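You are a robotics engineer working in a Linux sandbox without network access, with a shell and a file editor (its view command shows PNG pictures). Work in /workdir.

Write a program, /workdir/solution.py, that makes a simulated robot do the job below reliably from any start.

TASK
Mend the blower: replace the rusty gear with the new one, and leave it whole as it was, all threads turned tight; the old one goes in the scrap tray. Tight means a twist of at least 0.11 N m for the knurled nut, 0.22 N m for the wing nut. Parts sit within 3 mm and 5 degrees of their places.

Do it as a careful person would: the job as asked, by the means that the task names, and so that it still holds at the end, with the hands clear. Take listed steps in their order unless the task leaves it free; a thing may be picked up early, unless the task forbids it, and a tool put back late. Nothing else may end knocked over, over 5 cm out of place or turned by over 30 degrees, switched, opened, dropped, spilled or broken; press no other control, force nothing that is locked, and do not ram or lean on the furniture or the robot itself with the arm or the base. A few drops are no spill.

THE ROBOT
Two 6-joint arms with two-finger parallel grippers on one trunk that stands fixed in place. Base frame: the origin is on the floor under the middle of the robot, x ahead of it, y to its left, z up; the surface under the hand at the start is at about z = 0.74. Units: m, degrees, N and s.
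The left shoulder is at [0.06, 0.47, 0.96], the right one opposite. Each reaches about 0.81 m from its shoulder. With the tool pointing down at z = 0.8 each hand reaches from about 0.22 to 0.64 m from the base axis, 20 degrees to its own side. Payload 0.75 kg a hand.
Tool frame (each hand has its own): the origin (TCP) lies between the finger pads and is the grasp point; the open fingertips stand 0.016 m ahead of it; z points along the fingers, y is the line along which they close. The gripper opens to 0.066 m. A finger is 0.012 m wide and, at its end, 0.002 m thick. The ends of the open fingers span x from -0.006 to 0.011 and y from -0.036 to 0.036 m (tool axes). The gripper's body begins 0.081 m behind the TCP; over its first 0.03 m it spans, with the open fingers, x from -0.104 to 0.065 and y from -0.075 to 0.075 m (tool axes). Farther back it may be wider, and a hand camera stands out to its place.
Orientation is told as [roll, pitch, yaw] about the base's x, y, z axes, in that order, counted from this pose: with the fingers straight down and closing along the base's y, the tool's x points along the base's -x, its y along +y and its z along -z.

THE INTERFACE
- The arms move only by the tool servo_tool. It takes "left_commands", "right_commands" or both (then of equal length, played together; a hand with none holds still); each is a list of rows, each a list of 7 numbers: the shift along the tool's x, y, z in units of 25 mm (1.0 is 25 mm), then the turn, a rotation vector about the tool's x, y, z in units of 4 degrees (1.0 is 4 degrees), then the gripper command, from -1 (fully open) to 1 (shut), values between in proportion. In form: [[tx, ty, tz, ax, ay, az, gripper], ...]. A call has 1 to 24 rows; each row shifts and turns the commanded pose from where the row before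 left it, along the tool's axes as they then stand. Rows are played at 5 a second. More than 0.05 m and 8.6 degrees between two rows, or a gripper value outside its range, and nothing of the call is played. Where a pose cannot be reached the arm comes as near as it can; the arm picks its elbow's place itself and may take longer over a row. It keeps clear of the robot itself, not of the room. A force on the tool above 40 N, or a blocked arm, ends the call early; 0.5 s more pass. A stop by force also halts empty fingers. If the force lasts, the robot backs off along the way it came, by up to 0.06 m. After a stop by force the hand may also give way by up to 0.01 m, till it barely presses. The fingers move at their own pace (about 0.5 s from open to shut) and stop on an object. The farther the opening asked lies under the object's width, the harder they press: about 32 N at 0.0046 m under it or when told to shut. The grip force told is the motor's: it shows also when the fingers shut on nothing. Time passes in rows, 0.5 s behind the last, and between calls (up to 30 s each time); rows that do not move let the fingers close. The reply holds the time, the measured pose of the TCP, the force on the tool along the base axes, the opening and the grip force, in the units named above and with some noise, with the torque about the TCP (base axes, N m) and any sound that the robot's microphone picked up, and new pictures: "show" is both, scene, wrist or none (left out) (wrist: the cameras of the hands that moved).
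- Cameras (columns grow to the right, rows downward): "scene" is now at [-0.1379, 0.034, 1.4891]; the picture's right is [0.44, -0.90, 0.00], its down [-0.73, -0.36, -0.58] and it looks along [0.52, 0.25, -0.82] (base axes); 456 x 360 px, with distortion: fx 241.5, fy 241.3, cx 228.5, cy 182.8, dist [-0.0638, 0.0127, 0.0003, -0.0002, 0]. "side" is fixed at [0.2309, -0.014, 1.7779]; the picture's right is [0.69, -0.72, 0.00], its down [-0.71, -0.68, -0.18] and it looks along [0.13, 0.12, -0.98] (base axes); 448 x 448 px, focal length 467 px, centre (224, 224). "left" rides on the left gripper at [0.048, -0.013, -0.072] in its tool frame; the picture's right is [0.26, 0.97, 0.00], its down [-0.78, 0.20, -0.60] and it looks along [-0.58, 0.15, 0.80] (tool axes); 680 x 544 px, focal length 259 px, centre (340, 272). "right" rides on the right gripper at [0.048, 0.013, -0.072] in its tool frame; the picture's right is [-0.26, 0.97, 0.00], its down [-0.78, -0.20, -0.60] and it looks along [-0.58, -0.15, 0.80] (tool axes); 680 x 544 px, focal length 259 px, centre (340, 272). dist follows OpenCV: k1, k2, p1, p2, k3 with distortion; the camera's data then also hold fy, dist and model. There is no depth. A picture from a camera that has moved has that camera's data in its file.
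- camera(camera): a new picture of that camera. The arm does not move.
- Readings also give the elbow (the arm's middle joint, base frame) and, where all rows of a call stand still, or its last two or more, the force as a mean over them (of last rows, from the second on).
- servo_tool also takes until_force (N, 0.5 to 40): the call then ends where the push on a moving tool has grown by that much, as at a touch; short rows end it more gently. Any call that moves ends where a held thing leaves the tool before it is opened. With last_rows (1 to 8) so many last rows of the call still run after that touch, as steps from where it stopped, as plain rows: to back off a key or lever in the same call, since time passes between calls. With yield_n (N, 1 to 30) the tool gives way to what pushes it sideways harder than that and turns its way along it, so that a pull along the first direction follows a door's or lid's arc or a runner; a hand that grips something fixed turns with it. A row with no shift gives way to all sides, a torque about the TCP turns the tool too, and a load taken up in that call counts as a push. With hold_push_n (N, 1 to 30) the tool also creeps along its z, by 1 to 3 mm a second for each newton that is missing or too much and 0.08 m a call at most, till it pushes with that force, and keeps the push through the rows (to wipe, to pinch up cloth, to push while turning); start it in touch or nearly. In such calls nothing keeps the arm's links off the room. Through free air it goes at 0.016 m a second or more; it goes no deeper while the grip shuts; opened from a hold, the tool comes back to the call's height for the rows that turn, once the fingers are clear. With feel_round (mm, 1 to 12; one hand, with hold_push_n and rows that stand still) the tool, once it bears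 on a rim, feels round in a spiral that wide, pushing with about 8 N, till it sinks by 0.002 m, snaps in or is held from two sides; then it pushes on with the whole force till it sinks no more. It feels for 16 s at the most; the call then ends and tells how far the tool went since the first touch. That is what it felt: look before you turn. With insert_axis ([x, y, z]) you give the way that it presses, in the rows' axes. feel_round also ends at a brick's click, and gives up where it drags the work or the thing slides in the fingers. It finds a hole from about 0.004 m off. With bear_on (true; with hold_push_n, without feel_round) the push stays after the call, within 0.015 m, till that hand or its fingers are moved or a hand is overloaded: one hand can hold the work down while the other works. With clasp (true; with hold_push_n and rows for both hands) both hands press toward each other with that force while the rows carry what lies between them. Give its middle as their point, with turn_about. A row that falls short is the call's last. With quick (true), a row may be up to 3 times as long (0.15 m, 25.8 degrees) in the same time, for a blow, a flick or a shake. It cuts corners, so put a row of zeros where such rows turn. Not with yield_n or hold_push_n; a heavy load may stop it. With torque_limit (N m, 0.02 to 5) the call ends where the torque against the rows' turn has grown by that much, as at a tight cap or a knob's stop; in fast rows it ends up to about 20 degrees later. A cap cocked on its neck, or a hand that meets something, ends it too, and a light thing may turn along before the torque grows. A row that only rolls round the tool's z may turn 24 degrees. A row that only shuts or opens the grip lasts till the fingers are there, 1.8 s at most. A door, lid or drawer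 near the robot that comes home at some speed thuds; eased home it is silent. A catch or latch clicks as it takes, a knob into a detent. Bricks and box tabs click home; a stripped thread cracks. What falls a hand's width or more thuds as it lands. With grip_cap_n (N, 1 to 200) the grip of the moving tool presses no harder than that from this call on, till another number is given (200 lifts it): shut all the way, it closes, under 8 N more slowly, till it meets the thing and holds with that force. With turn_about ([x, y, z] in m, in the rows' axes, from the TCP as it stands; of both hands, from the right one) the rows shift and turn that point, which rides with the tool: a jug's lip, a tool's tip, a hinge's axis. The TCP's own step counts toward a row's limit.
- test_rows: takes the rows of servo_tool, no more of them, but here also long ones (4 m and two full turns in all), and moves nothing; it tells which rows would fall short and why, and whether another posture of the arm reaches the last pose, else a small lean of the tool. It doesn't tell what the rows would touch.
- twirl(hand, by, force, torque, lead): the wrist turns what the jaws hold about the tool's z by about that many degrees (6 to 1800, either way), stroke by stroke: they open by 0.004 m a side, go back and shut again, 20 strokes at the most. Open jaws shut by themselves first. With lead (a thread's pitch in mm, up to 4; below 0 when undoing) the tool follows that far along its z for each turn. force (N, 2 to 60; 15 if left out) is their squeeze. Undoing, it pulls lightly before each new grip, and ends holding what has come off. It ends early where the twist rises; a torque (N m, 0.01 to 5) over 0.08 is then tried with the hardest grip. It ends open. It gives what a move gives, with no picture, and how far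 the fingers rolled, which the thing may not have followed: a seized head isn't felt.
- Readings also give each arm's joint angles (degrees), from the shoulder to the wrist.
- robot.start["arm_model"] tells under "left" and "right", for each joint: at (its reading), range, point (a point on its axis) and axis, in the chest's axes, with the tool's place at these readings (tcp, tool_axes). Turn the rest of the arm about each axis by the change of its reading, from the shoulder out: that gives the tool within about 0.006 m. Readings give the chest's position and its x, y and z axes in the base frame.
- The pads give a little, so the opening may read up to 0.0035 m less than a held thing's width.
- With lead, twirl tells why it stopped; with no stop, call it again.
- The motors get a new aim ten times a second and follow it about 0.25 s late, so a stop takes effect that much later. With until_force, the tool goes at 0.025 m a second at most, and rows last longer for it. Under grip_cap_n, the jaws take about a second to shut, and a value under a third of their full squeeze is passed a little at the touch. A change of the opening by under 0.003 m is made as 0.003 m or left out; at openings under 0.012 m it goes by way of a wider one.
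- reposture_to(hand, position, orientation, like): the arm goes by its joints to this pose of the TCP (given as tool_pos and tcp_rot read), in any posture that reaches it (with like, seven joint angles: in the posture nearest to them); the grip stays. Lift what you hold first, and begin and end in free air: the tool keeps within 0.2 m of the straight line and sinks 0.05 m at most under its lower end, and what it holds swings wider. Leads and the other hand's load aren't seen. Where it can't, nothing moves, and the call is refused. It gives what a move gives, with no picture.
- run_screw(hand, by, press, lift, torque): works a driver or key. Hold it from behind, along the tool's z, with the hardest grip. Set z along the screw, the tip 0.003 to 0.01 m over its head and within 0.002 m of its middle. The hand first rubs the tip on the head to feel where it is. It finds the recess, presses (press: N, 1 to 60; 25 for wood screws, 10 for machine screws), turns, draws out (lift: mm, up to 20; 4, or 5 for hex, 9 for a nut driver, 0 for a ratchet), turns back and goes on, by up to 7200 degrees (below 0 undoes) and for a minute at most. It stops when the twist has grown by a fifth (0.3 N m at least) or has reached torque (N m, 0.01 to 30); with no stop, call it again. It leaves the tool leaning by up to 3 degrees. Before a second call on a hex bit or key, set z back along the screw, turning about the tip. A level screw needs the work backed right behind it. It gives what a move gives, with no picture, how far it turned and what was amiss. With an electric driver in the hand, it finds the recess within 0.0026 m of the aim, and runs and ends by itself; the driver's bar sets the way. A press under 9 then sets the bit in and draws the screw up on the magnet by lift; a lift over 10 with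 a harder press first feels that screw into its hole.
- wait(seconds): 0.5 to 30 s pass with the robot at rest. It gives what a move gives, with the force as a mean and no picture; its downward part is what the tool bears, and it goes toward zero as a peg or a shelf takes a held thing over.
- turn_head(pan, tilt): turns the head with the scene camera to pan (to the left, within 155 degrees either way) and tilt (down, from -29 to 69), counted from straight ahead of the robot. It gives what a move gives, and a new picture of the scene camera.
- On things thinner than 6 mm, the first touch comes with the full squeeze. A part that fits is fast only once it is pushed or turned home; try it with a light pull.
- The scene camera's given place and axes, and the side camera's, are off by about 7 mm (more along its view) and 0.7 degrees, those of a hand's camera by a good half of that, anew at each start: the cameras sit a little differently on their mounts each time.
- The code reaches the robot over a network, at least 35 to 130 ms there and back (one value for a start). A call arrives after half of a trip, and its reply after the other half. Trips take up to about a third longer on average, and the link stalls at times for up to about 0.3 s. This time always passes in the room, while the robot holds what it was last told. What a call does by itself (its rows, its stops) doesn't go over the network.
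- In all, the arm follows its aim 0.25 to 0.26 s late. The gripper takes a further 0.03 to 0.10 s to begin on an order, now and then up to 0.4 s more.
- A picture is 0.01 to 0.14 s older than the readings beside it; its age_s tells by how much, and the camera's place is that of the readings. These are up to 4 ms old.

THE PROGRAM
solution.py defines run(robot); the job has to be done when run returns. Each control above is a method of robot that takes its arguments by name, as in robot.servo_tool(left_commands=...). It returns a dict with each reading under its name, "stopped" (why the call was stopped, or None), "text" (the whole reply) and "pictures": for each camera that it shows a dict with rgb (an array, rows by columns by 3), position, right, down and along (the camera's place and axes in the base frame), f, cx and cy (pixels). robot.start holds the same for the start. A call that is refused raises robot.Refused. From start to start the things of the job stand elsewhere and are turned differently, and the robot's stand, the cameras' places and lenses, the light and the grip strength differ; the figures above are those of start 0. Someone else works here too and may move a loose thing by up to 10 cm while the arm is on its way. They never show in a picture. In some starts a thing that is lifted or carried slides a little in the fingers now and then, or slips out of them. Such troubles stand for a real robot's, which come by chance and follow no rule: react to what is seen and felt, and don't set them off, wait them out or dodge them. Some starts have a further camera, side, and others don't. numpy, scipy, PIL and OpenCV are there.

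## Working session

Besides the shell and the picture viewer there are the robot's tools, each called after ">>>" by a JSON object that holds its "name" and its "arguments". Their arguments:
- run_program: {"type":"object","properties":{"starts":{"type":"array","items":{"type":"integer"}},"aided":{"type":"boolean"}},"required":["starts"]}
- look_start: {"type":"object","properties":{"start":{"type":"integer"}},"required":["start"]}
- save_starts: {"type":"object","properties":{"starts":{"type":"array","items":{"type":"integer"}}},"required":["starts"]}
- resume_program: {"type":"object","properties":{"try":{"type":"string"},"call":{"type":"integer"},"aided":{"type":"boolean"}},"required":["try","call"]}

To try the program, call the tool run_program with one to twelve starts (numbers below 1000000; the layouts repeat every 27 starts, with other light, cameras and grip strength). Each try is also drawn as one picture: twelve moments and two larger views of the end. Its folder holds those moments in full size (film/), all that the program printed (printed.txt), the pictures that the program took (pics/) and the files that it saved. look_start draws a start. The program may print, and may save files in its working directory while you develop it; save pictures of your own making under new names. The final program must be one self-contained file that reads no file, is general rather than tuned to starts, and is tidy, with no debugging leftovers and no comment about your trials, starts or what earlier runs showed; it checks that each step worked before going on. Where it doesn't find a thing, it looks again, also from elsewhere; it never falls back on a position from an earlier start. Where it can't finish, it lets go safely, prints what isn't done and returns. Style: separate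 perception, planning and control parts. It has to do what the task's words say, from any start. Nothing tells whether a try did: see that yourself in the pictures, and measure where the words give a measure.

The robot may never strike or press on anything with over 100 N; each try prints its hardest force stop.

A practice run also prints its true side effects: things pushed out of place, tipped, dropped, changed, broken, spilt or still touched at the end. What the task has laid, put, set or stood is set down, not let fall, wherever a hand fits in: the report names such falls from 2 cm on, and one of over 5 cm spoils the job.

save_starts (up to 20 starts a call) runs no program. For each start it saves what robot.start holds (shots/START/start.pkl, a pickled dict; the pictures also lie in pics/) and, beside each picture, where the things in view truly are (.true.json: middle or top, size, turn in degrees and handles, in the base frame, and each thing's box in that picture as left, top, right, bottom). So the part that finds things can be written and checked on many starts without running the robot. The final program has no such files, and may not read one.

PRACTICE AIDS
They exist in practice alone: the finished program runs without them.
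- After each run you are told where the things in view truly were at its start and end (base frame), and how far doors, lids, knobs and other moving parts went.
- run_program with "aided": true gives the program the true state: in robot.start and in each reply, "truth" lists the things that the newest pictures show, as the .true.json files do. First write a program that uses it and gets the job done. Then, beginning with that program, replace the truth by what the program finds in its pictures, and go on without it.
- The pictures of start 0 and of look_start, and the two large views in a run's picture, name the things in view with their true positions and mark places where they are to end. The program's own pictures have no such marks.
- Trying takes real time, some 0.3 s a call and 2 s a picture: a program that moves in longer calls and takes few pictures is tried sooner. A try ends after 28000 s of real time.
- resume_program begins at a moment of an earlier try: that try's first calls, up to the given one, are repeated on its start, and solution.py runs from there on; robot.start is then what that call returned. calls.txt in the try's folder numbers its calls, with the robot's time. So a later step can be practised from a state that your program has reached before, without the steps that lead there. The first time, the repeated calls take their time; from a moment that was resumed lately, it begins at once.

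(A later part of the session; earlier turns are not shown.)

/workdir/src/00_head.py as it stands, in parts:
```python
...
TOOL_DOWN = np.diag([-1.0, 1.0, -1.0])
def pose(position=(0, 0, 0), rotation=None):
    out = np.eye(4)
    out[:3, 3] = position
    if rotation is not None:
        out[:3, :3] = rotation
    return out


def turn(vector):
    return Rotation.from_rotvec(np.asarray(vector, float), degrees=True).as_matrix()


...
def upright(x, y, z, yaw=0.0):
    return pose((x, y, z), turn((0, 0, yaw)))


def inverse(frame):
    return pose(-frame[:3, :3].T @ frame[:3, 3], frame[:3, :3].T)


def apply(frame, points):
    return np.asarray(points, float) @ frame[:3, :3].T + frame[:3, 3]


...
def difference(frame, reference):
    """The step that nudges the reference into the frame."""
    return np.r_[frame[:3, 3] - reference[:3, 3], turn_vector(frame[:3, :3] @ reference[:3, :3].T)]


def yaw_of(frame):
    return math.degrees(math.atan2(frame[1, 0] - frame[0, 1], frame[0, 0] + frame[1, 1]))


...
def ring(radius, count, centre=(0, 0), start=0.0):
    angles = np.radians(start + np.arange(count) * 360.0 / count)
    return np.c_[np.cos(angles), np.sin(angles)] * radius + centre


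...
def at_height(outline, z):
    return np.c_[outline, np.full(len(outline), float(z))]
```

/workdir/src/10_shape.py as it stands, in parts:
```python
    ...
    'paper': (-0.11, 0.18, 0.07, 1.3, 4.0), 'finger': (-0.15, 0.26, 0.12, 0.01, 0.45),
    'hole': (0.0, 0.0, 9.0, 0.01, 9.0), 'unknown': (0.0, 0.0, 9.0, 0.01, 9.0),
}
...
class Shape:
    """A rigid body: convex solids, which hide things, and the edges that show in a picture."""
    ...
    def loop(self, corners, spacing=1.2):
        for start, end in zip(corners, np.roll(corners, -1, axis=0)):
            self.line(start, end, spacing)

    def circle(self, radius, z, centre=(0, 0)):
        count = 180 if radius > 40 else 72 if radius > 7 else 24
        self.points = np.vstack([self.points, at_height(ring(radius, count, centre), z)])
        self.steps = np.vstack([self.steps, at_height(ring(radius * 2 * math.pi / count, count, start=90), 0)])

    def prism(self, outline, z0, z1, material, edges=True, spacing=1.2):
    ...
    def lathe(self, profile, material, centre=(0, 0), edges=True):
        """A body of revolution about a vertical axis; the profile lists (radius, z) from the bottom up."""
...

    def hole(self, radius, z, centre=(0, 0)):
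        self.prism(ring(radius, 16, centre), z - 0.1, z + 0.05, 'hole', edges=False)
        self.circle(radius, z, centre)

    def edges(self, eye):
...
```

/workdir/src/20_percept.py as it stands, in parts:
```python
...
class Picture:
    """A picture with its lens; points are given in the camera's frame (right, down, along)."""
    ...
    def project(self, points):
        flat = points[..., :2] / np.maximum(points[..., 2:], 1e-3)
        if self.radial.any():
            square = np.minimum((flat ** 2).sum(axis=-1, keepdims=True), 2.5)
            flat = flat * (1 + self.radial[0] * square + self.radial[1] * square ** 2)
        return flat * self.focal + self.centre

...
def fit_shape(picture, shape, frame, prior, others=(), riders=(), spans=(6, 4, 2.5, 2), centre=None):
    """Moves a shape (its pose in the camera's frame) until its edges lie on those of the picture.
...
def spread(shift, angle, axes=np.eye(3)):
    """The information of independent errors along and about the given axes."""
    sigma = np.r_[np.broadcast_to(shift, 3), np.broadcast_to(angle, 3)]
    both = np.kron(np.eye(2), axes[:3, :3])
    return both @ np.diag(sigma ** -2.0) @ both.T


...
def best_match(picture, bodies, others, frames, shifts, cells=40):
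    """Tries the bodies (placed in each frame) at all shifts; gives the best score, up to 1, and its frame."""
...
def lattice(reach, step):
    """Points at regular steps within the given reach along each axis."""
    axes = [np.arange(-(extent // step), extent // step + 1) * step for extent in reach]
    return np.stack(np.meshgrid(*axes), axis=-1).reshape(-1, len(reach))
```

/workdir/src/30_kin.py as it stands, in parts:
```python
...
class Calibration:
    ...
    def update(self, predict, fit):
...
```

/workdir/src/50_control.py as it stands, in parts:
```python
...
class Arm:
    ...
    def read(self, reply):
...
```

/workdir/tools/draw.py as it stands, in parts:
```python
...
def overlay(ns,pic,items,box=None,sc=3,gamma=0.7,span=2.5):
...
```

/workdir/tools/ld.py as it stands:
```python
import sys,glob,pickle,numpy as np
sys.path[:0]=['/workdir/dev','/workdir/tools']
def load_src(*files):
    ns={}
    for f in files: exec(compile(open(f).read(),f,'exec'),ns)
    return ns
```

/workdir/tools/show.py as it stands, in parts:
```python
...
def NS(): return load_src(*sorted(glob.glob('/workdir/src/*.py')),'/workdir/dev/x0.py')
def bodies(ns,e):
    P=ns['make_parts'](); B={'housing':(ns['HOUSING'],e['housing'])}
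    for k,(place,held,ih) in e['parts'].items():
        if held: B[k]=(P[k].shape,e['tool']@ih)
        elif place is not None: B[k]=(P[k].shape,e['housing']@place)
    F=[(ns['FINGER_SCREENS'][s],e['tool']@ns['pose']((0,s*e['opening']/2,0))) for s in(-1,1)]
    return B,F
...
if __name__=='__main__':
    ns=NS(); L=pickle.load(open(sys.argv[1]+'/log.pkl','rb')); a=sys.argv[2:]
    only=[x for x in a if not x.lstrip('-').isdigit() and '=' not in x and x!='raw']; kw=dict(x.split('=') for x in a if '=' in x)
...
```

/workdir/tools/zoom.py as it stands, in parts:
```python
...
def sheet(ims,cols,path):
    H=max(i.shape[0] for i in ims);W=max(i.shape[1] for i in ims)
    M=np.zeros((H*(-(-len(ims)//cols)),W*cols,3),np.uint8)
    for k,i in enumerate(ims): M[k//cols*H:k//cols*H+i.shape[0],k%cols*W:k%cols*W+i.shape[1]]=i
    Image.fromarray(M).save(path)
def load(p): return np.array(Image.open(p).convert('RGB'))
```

View /workdir/out/b.png

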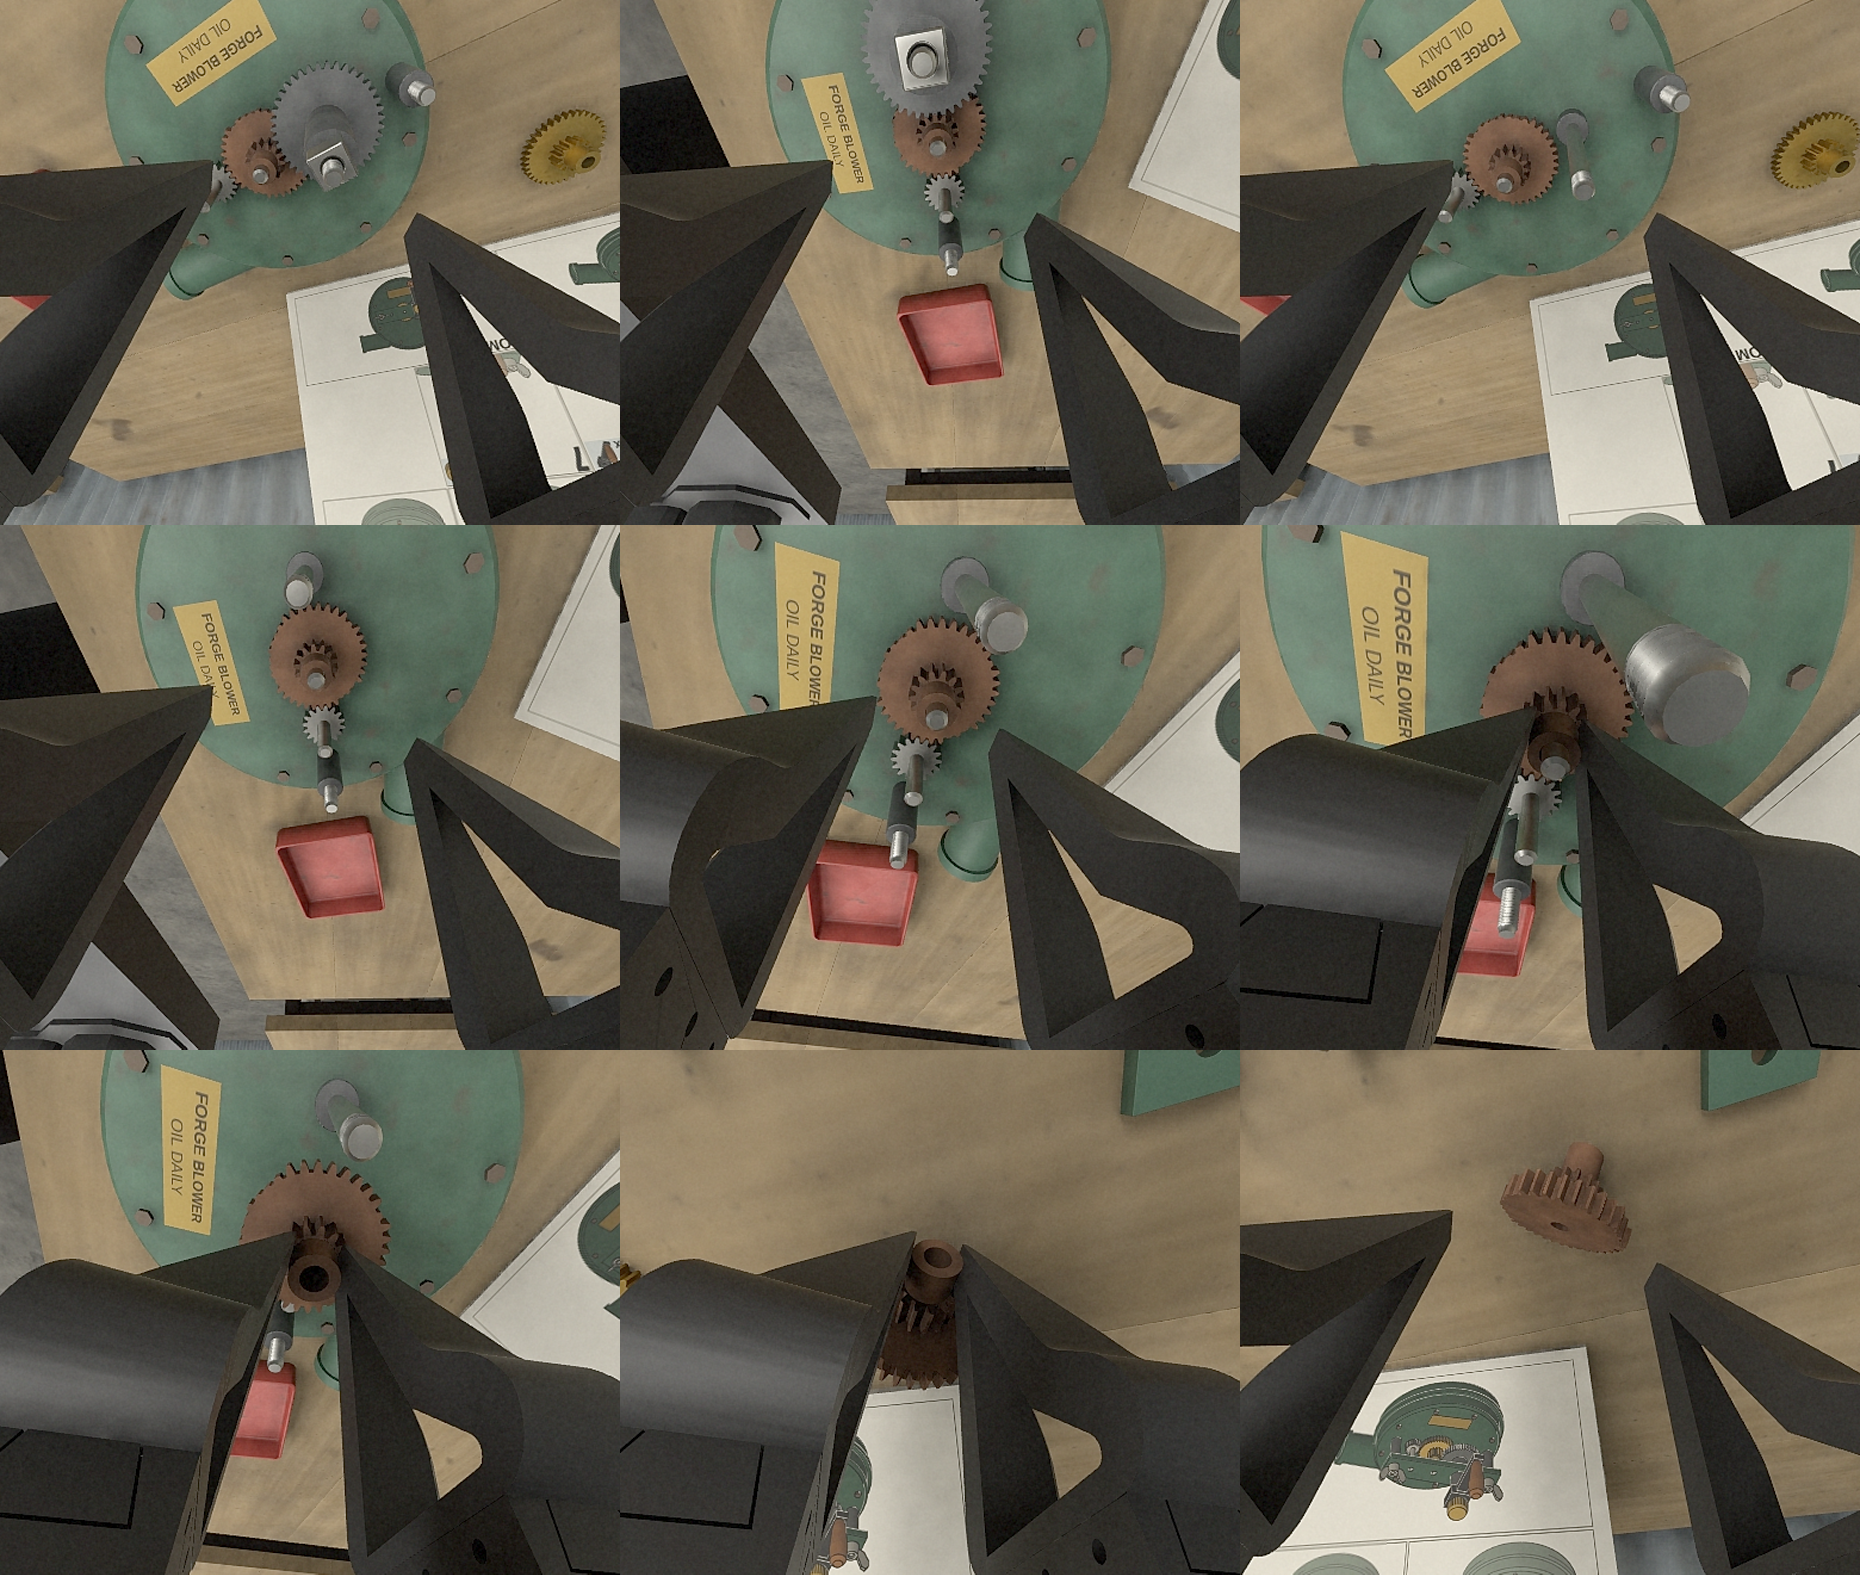

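View /workdir/out/a.png

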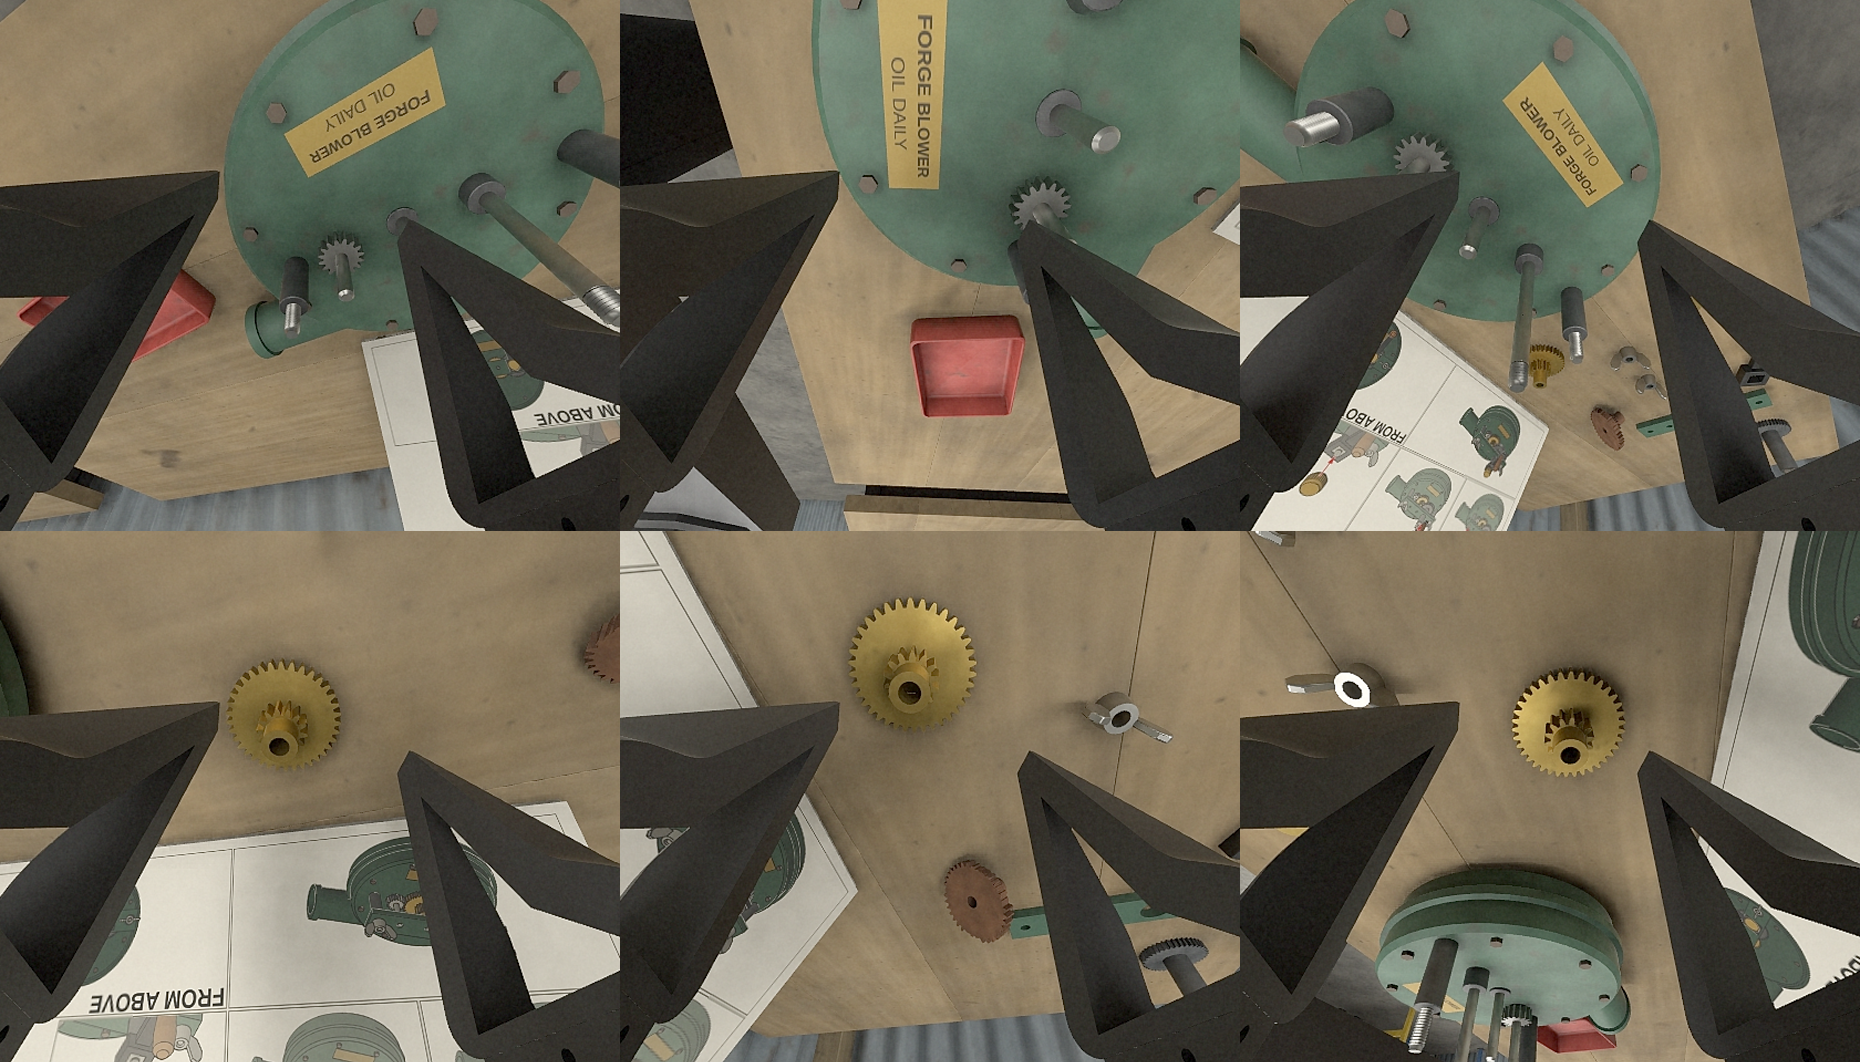

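```bash
cd /workdir; cat > tools/crop.py <<'EOF'
import sys,pickle,glob,numpy as np,cv2
# crop.py run:idx:cx,cy,r ...
L={};ims=[]
for a in sys.argv[1:]:
    run,i,b=a.split(':'); d=glob.glob(f'/workdir/runs/{run}_*')[0]
    if run not in L: L[run]=pickle.load(open(d+'/log.pkl','rb'))
    x,y,r=map(int,b.split(',')); im=np.pad(L[run][int(i)]['pic']['rgb'][...,:3],((300,300),(300,300),(0,0)))[300+y-r:300+y+r,300+x-r:300+x+r]
    im=cv2.resize(im,(480,480),interpolation=cv2.INTER_CUBIC); im=(255*(im/255.)**0.75).astype(np.uint8); cv2.putText(im,a,(3,14),0,0.5,(255,255,0),1); ims.append(im)
while len(ims)%4: ims.append(ims[0]*0)
cv2.imwrite('/workdir/out/a.png',np.vstack([np.hstack(ims[i:i+4]) for i in range(0,len(ims),4)])[...,::-1])
EOF
python - <<'EOF'
import pickle,glob
for r in ('011','013','014','015','016','023','030','031'):
    L=pickle.load(open(glob.glob(f'/workdir/runs/{r}_*')[0]+'/log.pkl','rb')); print(r,[(i,e['tag']) for i,e in enumerate(L) if e['tag']], len(L))
EOF
python tools/crop.py 031:34:323,160,75 031:22:345,215,85 031:24:355,190,70 031:20:345,210,90 031:10:330,200,140 031:12:335,230,170 031:14:340,200,130 031:15:340,200,130 031:2:340,240,240 031:4:340,200,220 031:5:340,200,220 031:32:280,200,150
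```

```text
011 [] 17
013 [] 13
014 [(0, 'held'), (1, 'held'), (2, 'held'), (3, 'held'), (4, 'held knurl'), (5, 'parked knurl'), (6, 'parked knurl'), (7, 'crank'), (8, 'crank'), (9, 'crank'), (10, 'crank'), (11, 'crank'), (12, 'crank')] 13
015 [(4, 'held'), (5, 'held'), (6, 'held crank'), (7, 'parked crank'), (8, 'parked crank'), (9, 'nocrank'), (10, 'nocrank'), (11, 'nocrank'), (12, 'nocrank'), (13, 'nocrank'), (14, 'nocrank')] 15
016 [(15, 'held'), (16, 'held')] 17
023 [(0, 'held wing0'), (1, 'parked wing0'), (2, 'parked wing0'), (17, 'held'), (18, 'held'), (19, 'held wing1'), (20, 'parked wing1'), (21, 'parked wing1')] 22
030 [(6, 'held'), (7, 'held'), (8, 'held wing1'), (9, 'parked wing1'), (10, 'parked wing1'), (11, 'bridge'), (12, 'bridge'), (13, 'bridge'), (14, 'bridge'), (15, 'bridge'), (16, 'bridge')] 17
031 [(0, 'over bridge'), (1, 'held bridge'), (2, 'held bridge'), (3, 'held bridge'), (4, 'parked bridge'), (5, 'parked bridge'), (6, 'after bridge'), (7, 'after bridge'), (8, 'after bridge'), (9, 'after bridge'), (10, 'over wheel'), (11, 'held wheel'), (12, 'held wheel'), (13, 'held wheel'), (14, 'parked wheel'), (15, 'parked wheel'), (16, 'after wheel'), (17, 'after wheel'), (18, 'after wheel'), (19, 'after wheel'), (20, 'over old'), (21, 'held old'), (22, 'held old'), (23, 'held old'), (24, 'parked old'), (25, 'parked old'), (26, 'after old'), (27, 'after old'), (28, 'after old'), (29, 'after old'), (30, 'bare'), (31, 'bare'), (32, 'bare'), (33, 'new'), (34, 'new'), (35, 'new')] 36
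```

View /workdir/out/a.png

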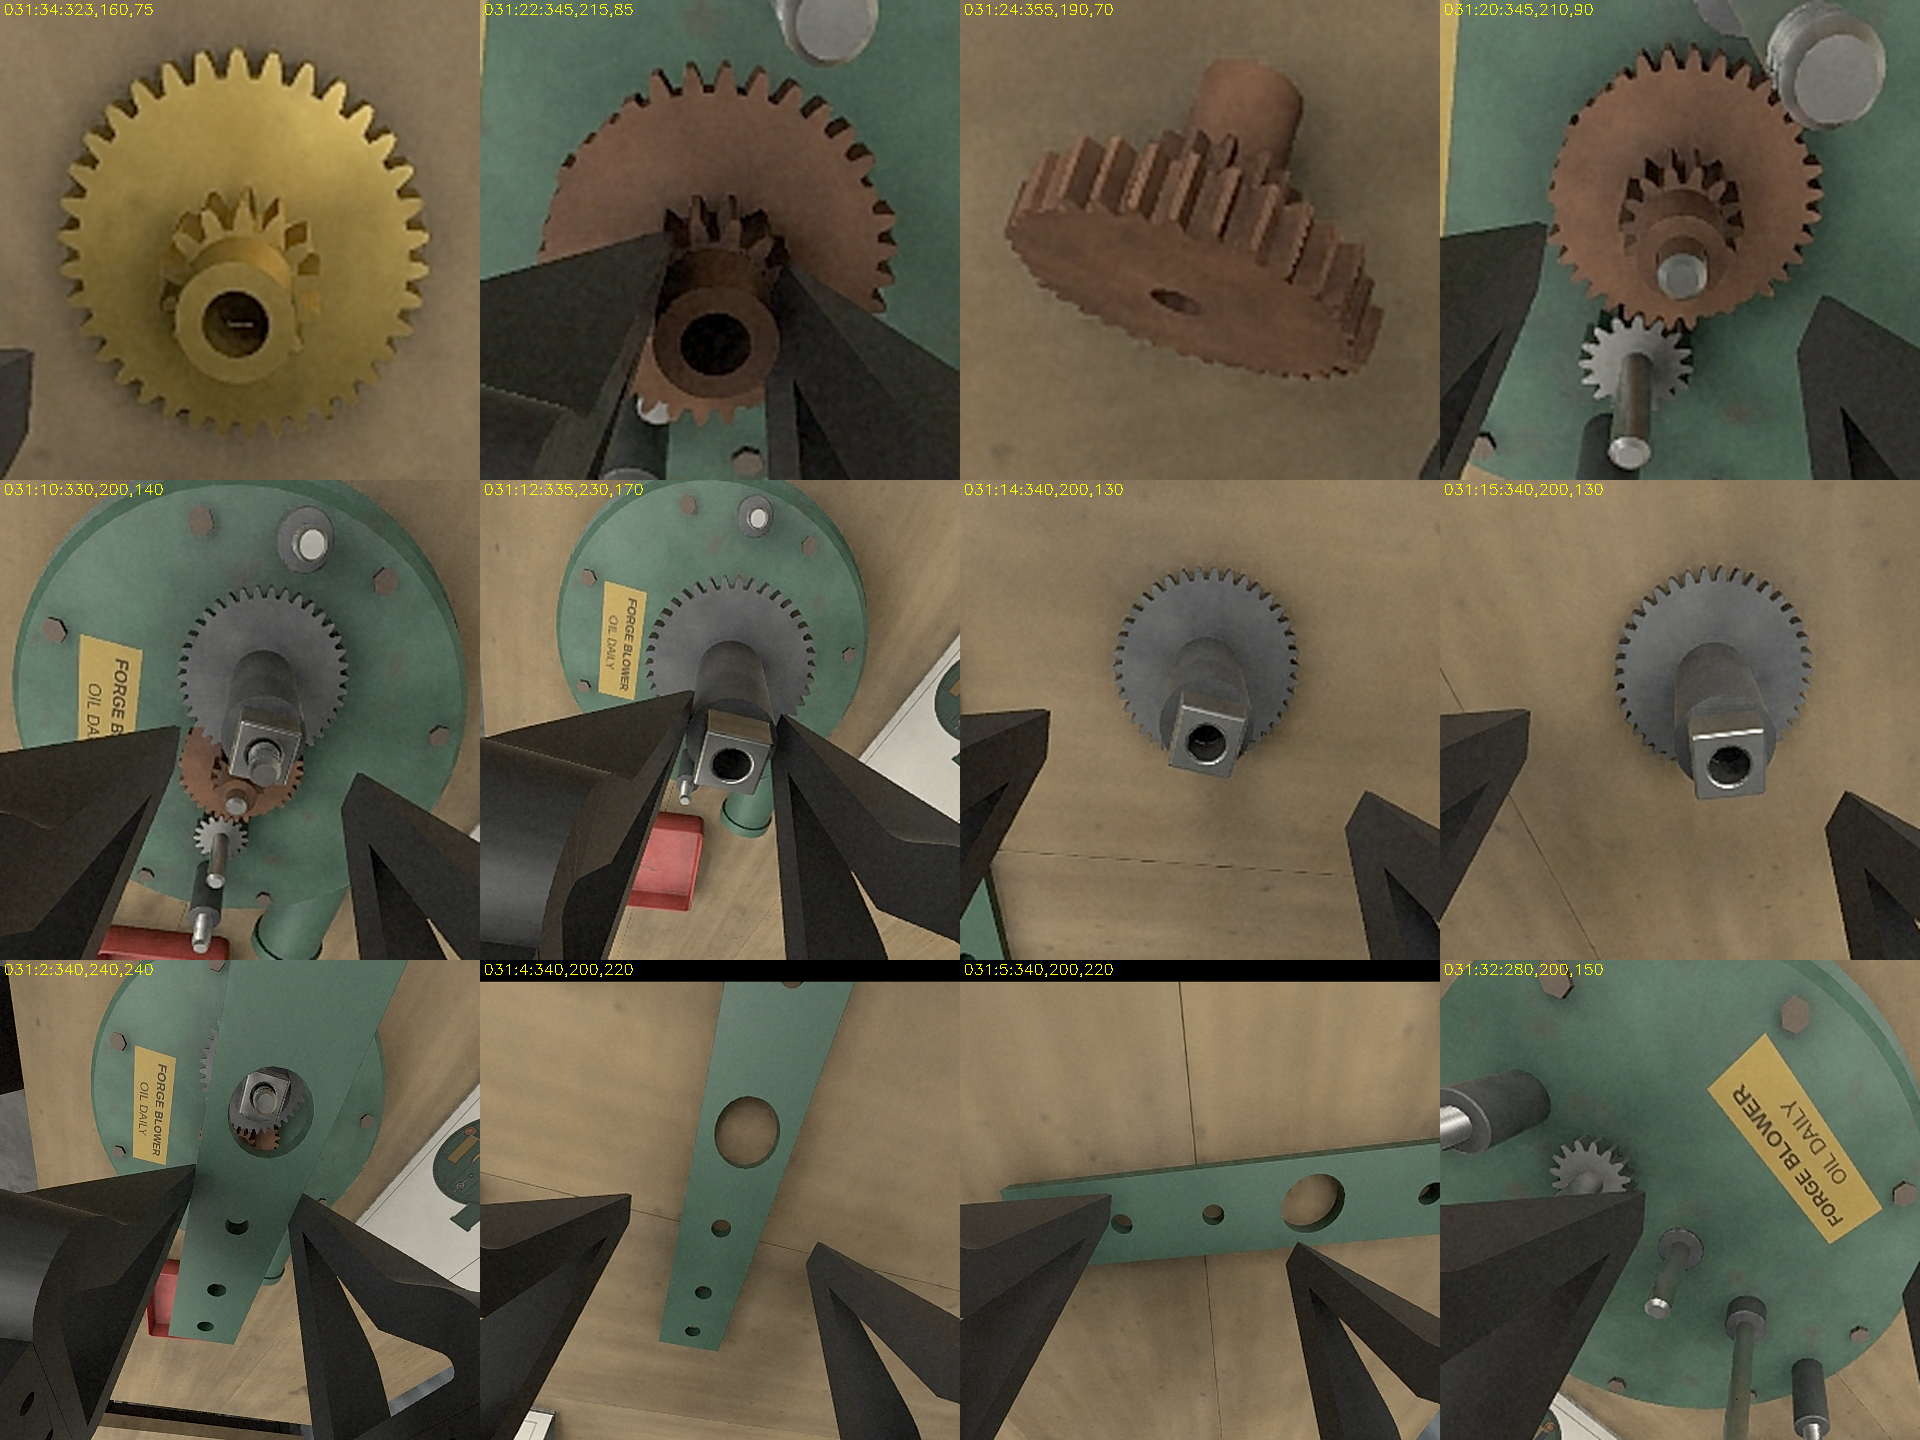

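```bash
cd /workdir; python tools/crop.py 014:1:340,230,90 014:4:340,230,90 014:5:340,190,70 014:6:340,190,70 015:5:340,200,220 015:7:340,200,200 015:8:340,200,200 014:9:340,220,220 030:7:340,240,110 030:8:340,240,110 030:9:340,190,80 030:10:340,190,80
```

```text
(no output)
```

View /workdir/out/a.png

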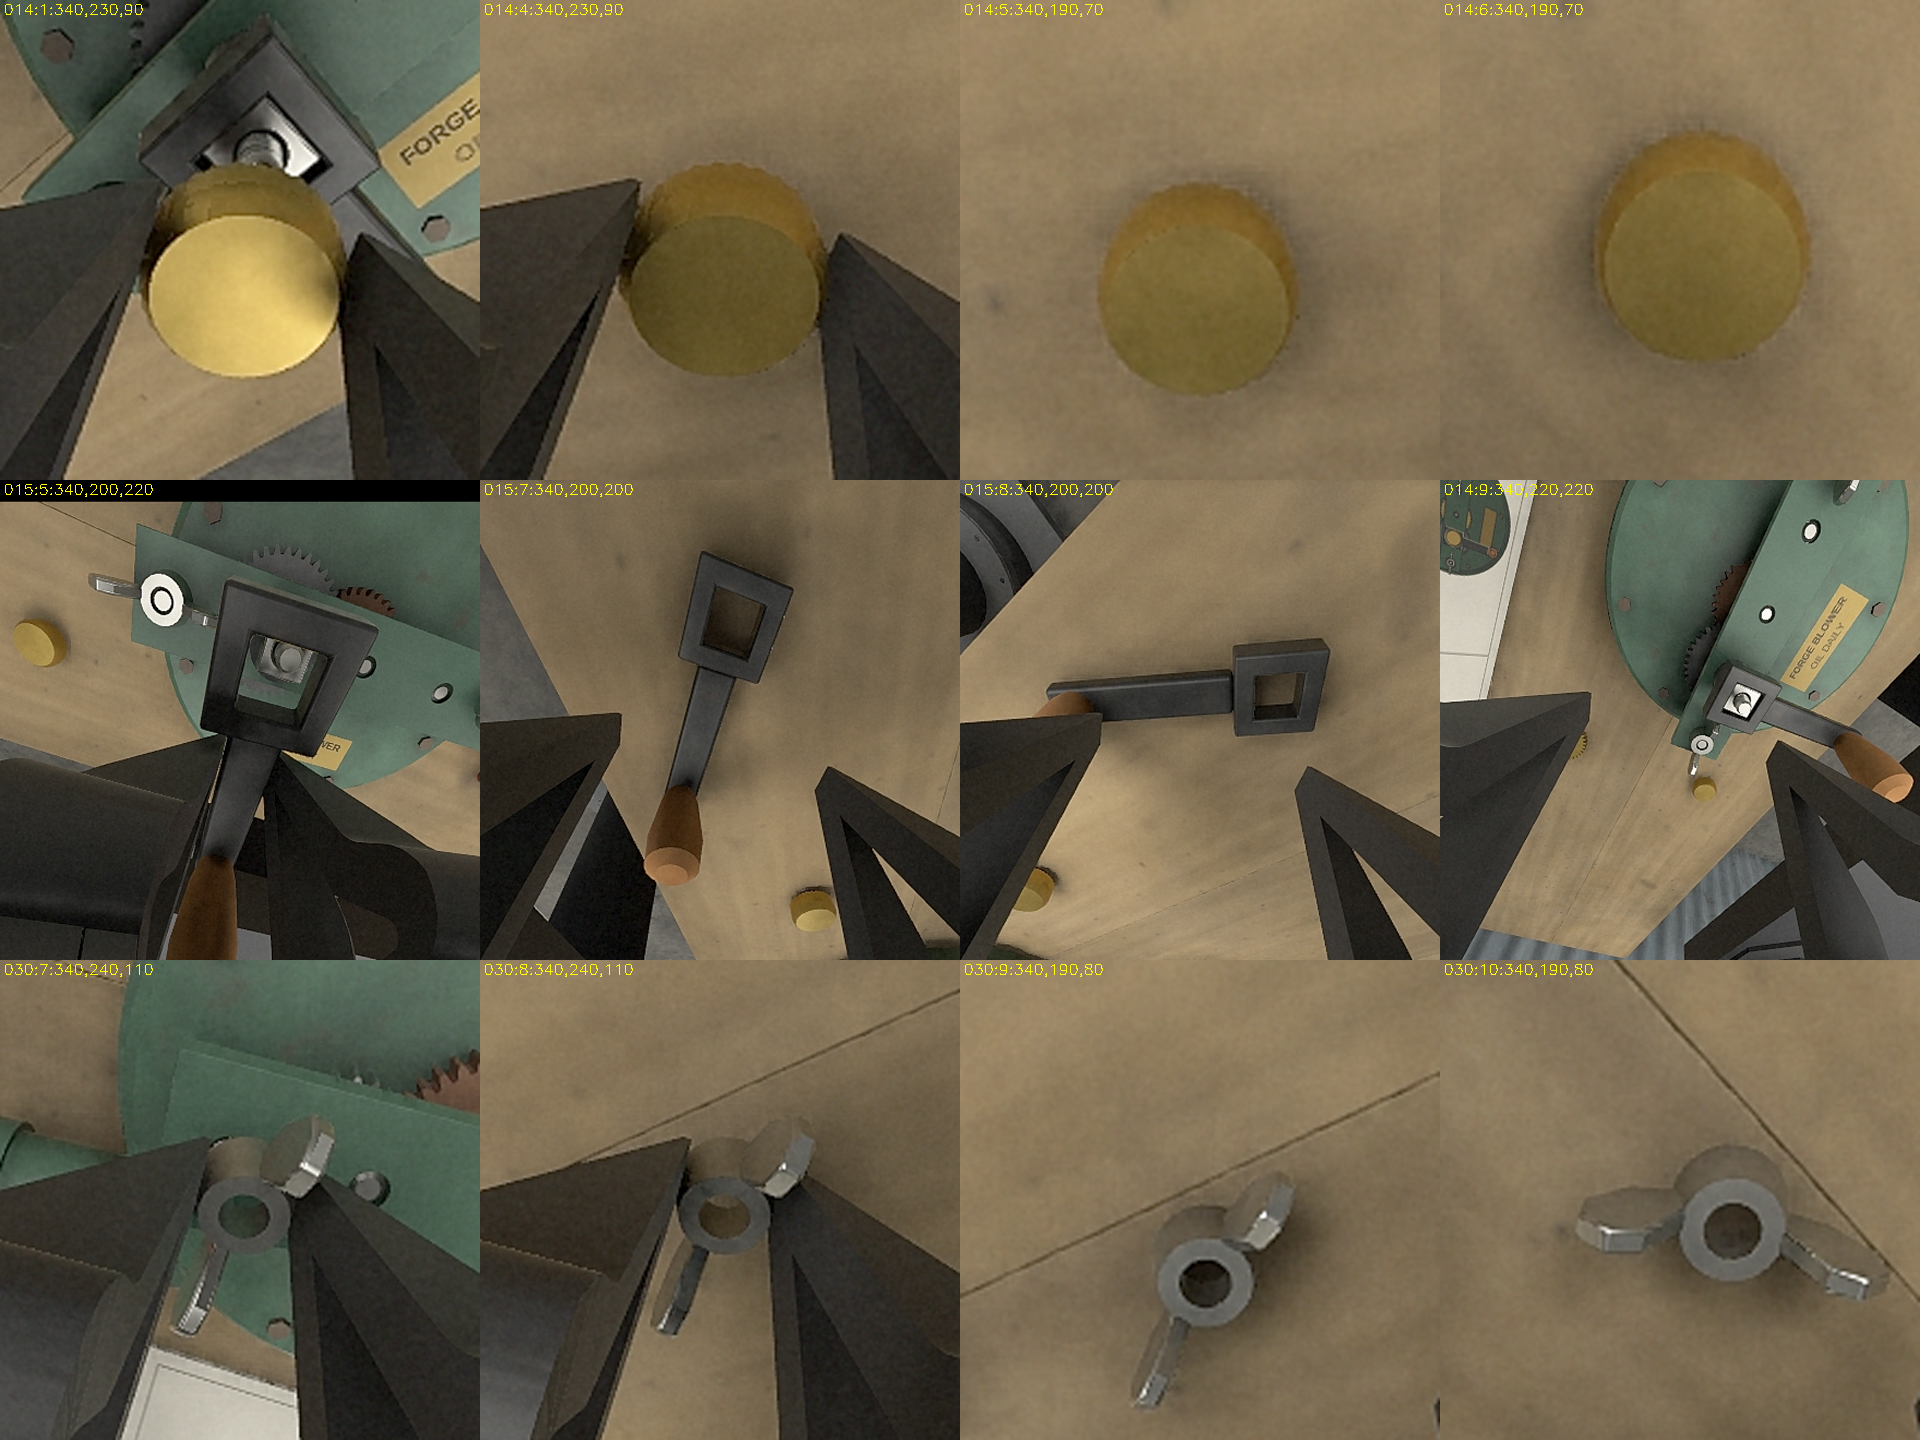

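```bash
cd /workdir; python - <<'EOF'
s=open('/workdir/src/10_shape.py').read()
s=s.replace('''    def hole(self, radius, z, centre=(0, 0)):
        self.prism(ring(radius, 16, centre), z - 0.1, z + 0.05, 'hole', edges=False)
        self.circle(radius, z, centre)
''','''    def hole(self, radius, z, centre=(0, 0), material='hole'):
        """A round patch on a level face: the mouth of a hole, or a face that looks unlike the body's sides."""
        lift = 0.05 if material == 'hole' else 0.02
        self.prism(ring(radius, 24, centre), z - 0.1, z + lift, material, edges=False)
        self.circle(radius, z, centre)

    def cog(self, teeth, z0, z1, material, module=1.5):
        root, tip = module * (teeth / 2 - 1.25), module * (teeth / 2 + 1)
        tooth = np.array([[root - 0.1, -0.97 * module], [tip, -0.36 * module], [tip, 0.36 * module], [root - 0.1, 0.97 * module]])
        self.lathe([(root, z0), (root, z1)], material, edges=False)
        outline = []
        for angle in np.arange(teeth) * 360 / teeth:
            outline.extend(turned := tooth @ turn((0, 0, angle))[:2, :2].T)
            self.prism(turned, z0, z1, material, edges=False)
        self.loop(at_height(outline, z1), 1.5)
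''')
s=s.replace("""    'hole': (0.0, 0.0, 9.0, 0.01, 9.0),""","""    'mirror': (-0.08, 0.06, 1.0, 0.15, 1.3), 'hole': (0.0, 0.0, 9.0, 0.01, 9.0),""")
open('/workdir/src/10_shape.py','w').write(s)
EOF
cat > tools/parts_fit.py <<'EOF'
import sys,pickle,glob,numpy as np
sys.path.insert(0,'/workdir/tools')
from show import NS,bodies; from geofit import geofit; from draw import overlay; from zoom import sheet
ns=NS(); globals().update({k:v for k,v in ns.items() if not k.startswith('__')})
LL={}
def entry(a):
    r,i=a.split(':')
    if r not in LL: LL[r]=pickle.load(open(glob.glob(f'/workdir/runs/{r}_*')[0]+'/log.pkl','rb'))
    return LL[r][int(i)]
def view(a,key,prior,pose_=None,drop=()):
    e=entry(a); B,F=bodies(ns,e); fr=B[key][1] if pose_ is None else pose_(e,B)
    return dict(name=a,e=e,pic=Picture(e['pic']),pose=fr,centre=fr,others=[b for j,b in B.items() if j!=key and j not in drop]+F,prior=spread(*prior,fr))
def show(V,S,out='/workdir/out/a.png',sc=480,cols=4):
    ims=[]
    for v in V:
        P=v['pic'].project(apply(v['pose'],S.corners)); c=(np.clip(P.min(0),0,680)+np.clip(P.max(0),0,680))/2; r=(np.clip(P.max(0),0,680)-np.clip(P.min(0),0,680)).max()/2+10
        box=(int(max(c[0]-r,0)),int(max(c[1]-r,0)),int(min(c[0]+r,680)),int(min(c[1]+r,544)))
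        ims.append(overlay(ns,v['pic'],[(S,v['pose'],v['others'])],box,sc))
    sheet(ims,cols,out)
def seek(v,S,yaws=(0,),reach=(16,16,4),step=1.0,fit=True):
    R=v['pose'][:3,:3]
    sc,fr=best_match(v['pic'],[(S,np.eye(4))],v['others'],[v['pose']@upright(0,0,0,y) for y in yaws],lattice(reach,step)@R.T)
    v['pose']=v['centre']=fr; return sc
def phase(v,S,period):
    F=[fit_shape(v['pic'],S,v['pose']@upright(0,0,0,period*k/4),v['prior'],v['others'],spans=(4,3,2,2)) for k in range(4)]
    f=max(F,key=lambda f:f.length); v['pose']=f.pose; v['centre']=pose(v['centre'][:3,3],v['centre'][:3,:3]@turn((0,0,yaw_of(inverse(v['centre'])@f.pose)))); return [round(f.support,2) for f in F]
def report(V):
    for v in V: print(' ',v['name'],'%.2f'%v.get('support',0),'H',np.round(difference(inverse(v['e']['housing'])@v['pose'],np.eye(4)),1),'T',np.round(difference(inverse(v['e']['tool'])@v['pose'],pose(rotation=TOOL_DOWN)),1))
EOF
cat > /tmp/g.py <<'EOF'
exec(open('/workdir/tools/parts_fit.py').read())
def gear(G,material='brass'):
    s=Shape(); s.cog(G['n'],0,G['h'],material,G['m'])
    s.lathe([(10.5,G['h']),(10.5,G['p'])],material,edges=False)
    s.lathe([(G['r'],G['p']),(G['r'],G['top'])],material); s.hole(G['b'],G['top']); return s
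G=dict(n=38,h=8,m=1.5,p=18,r=7.6,top=33,b=4.5)
for n in (34,36,38,40):
    G['n']=n; G['m']=1.5*40/(n+2); S=gear(G)
    V=[view('031:%d'%i,'old',((3,3,1),(1,1,5)),lambda e,B: e['housing']@inverse(upright(403,53+20,740,-86))@upright(505,270,740)) for i in (33,34,35)]
    print(n,[(round(seek(v,S,reach=(24,24,4)),2),phase(v,S,360/n)) for v in V])
G['n']=38;G['m']=1.5; S=gear(G)
for v in V: phase(v,S,360/38)
show(V,S); report(V)
EOF
python /tmp/g.py
```

```text
34 [(0.71, [np.float64(0.33), np.float64(0.34), np.float64(0.35), np.float64(0.36)]), (0.77, [np.float64(0.3), np.float64(0.32), np.float64(0.27), np.float64(0.26)]), (0.7, [np.float64(0.42), np.float64(0.43), np.float64(0.4), np.float64(0.38)])]
36 [(0.7, [np.float64(0.23), np.float64(0.62), np.float64(0.62), np.float64(0.62)]), (0.75, [np.float64(0.26), np.float64(0.47), np.float64(0.47), np.float64(0.47)]), (0.68, [np.float64(0.56), np.float64(0.56), np.float64(0.55), np.float64(0.57)])]
38 [(0.72, [np.float64(0.34), np.float64(0.39), np.float64(0.38), np.float64(0.33)]), (0.78, [np.float64(0.33), np.float64(0.25), np.float64(0.26), np.float64(0.32)]), (0.69, [np.float64(0.3), np.float64(0.36), np.float64(0.35), np.float64(0.31)])]
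40 [(0.73, [np.float64(0.32), np.float64(0.33), np.float64(0.35), np.float64(0.38)]), (0.78, [np.float64(0.27), np.float64(0.27), np.float64(0.26), np.float64(0.3)]), (0.69, [np.float64(0.29), np.float64(0.34), np.float64(0.33), np.float64(0.32)])]
  031:33 0.00 H [-187.6  120.8   -3.1    0.1   -0.1   99.4] T [-15.8 -11.2  72.1   0.2  -0.3 -42.6]
  031:34 0.00 H [-190.   119.4   -0.2   -0.    -0.3   94. ] T [  9.9 -12.5  69.4   0.7  -0.1  52.7]
  031:35 0.00 H [-185.6  117.5   -3.1   -0.1    0.3   88.4] T [ -14.3   12.    73.     0.2    0.2 -121.7]
```

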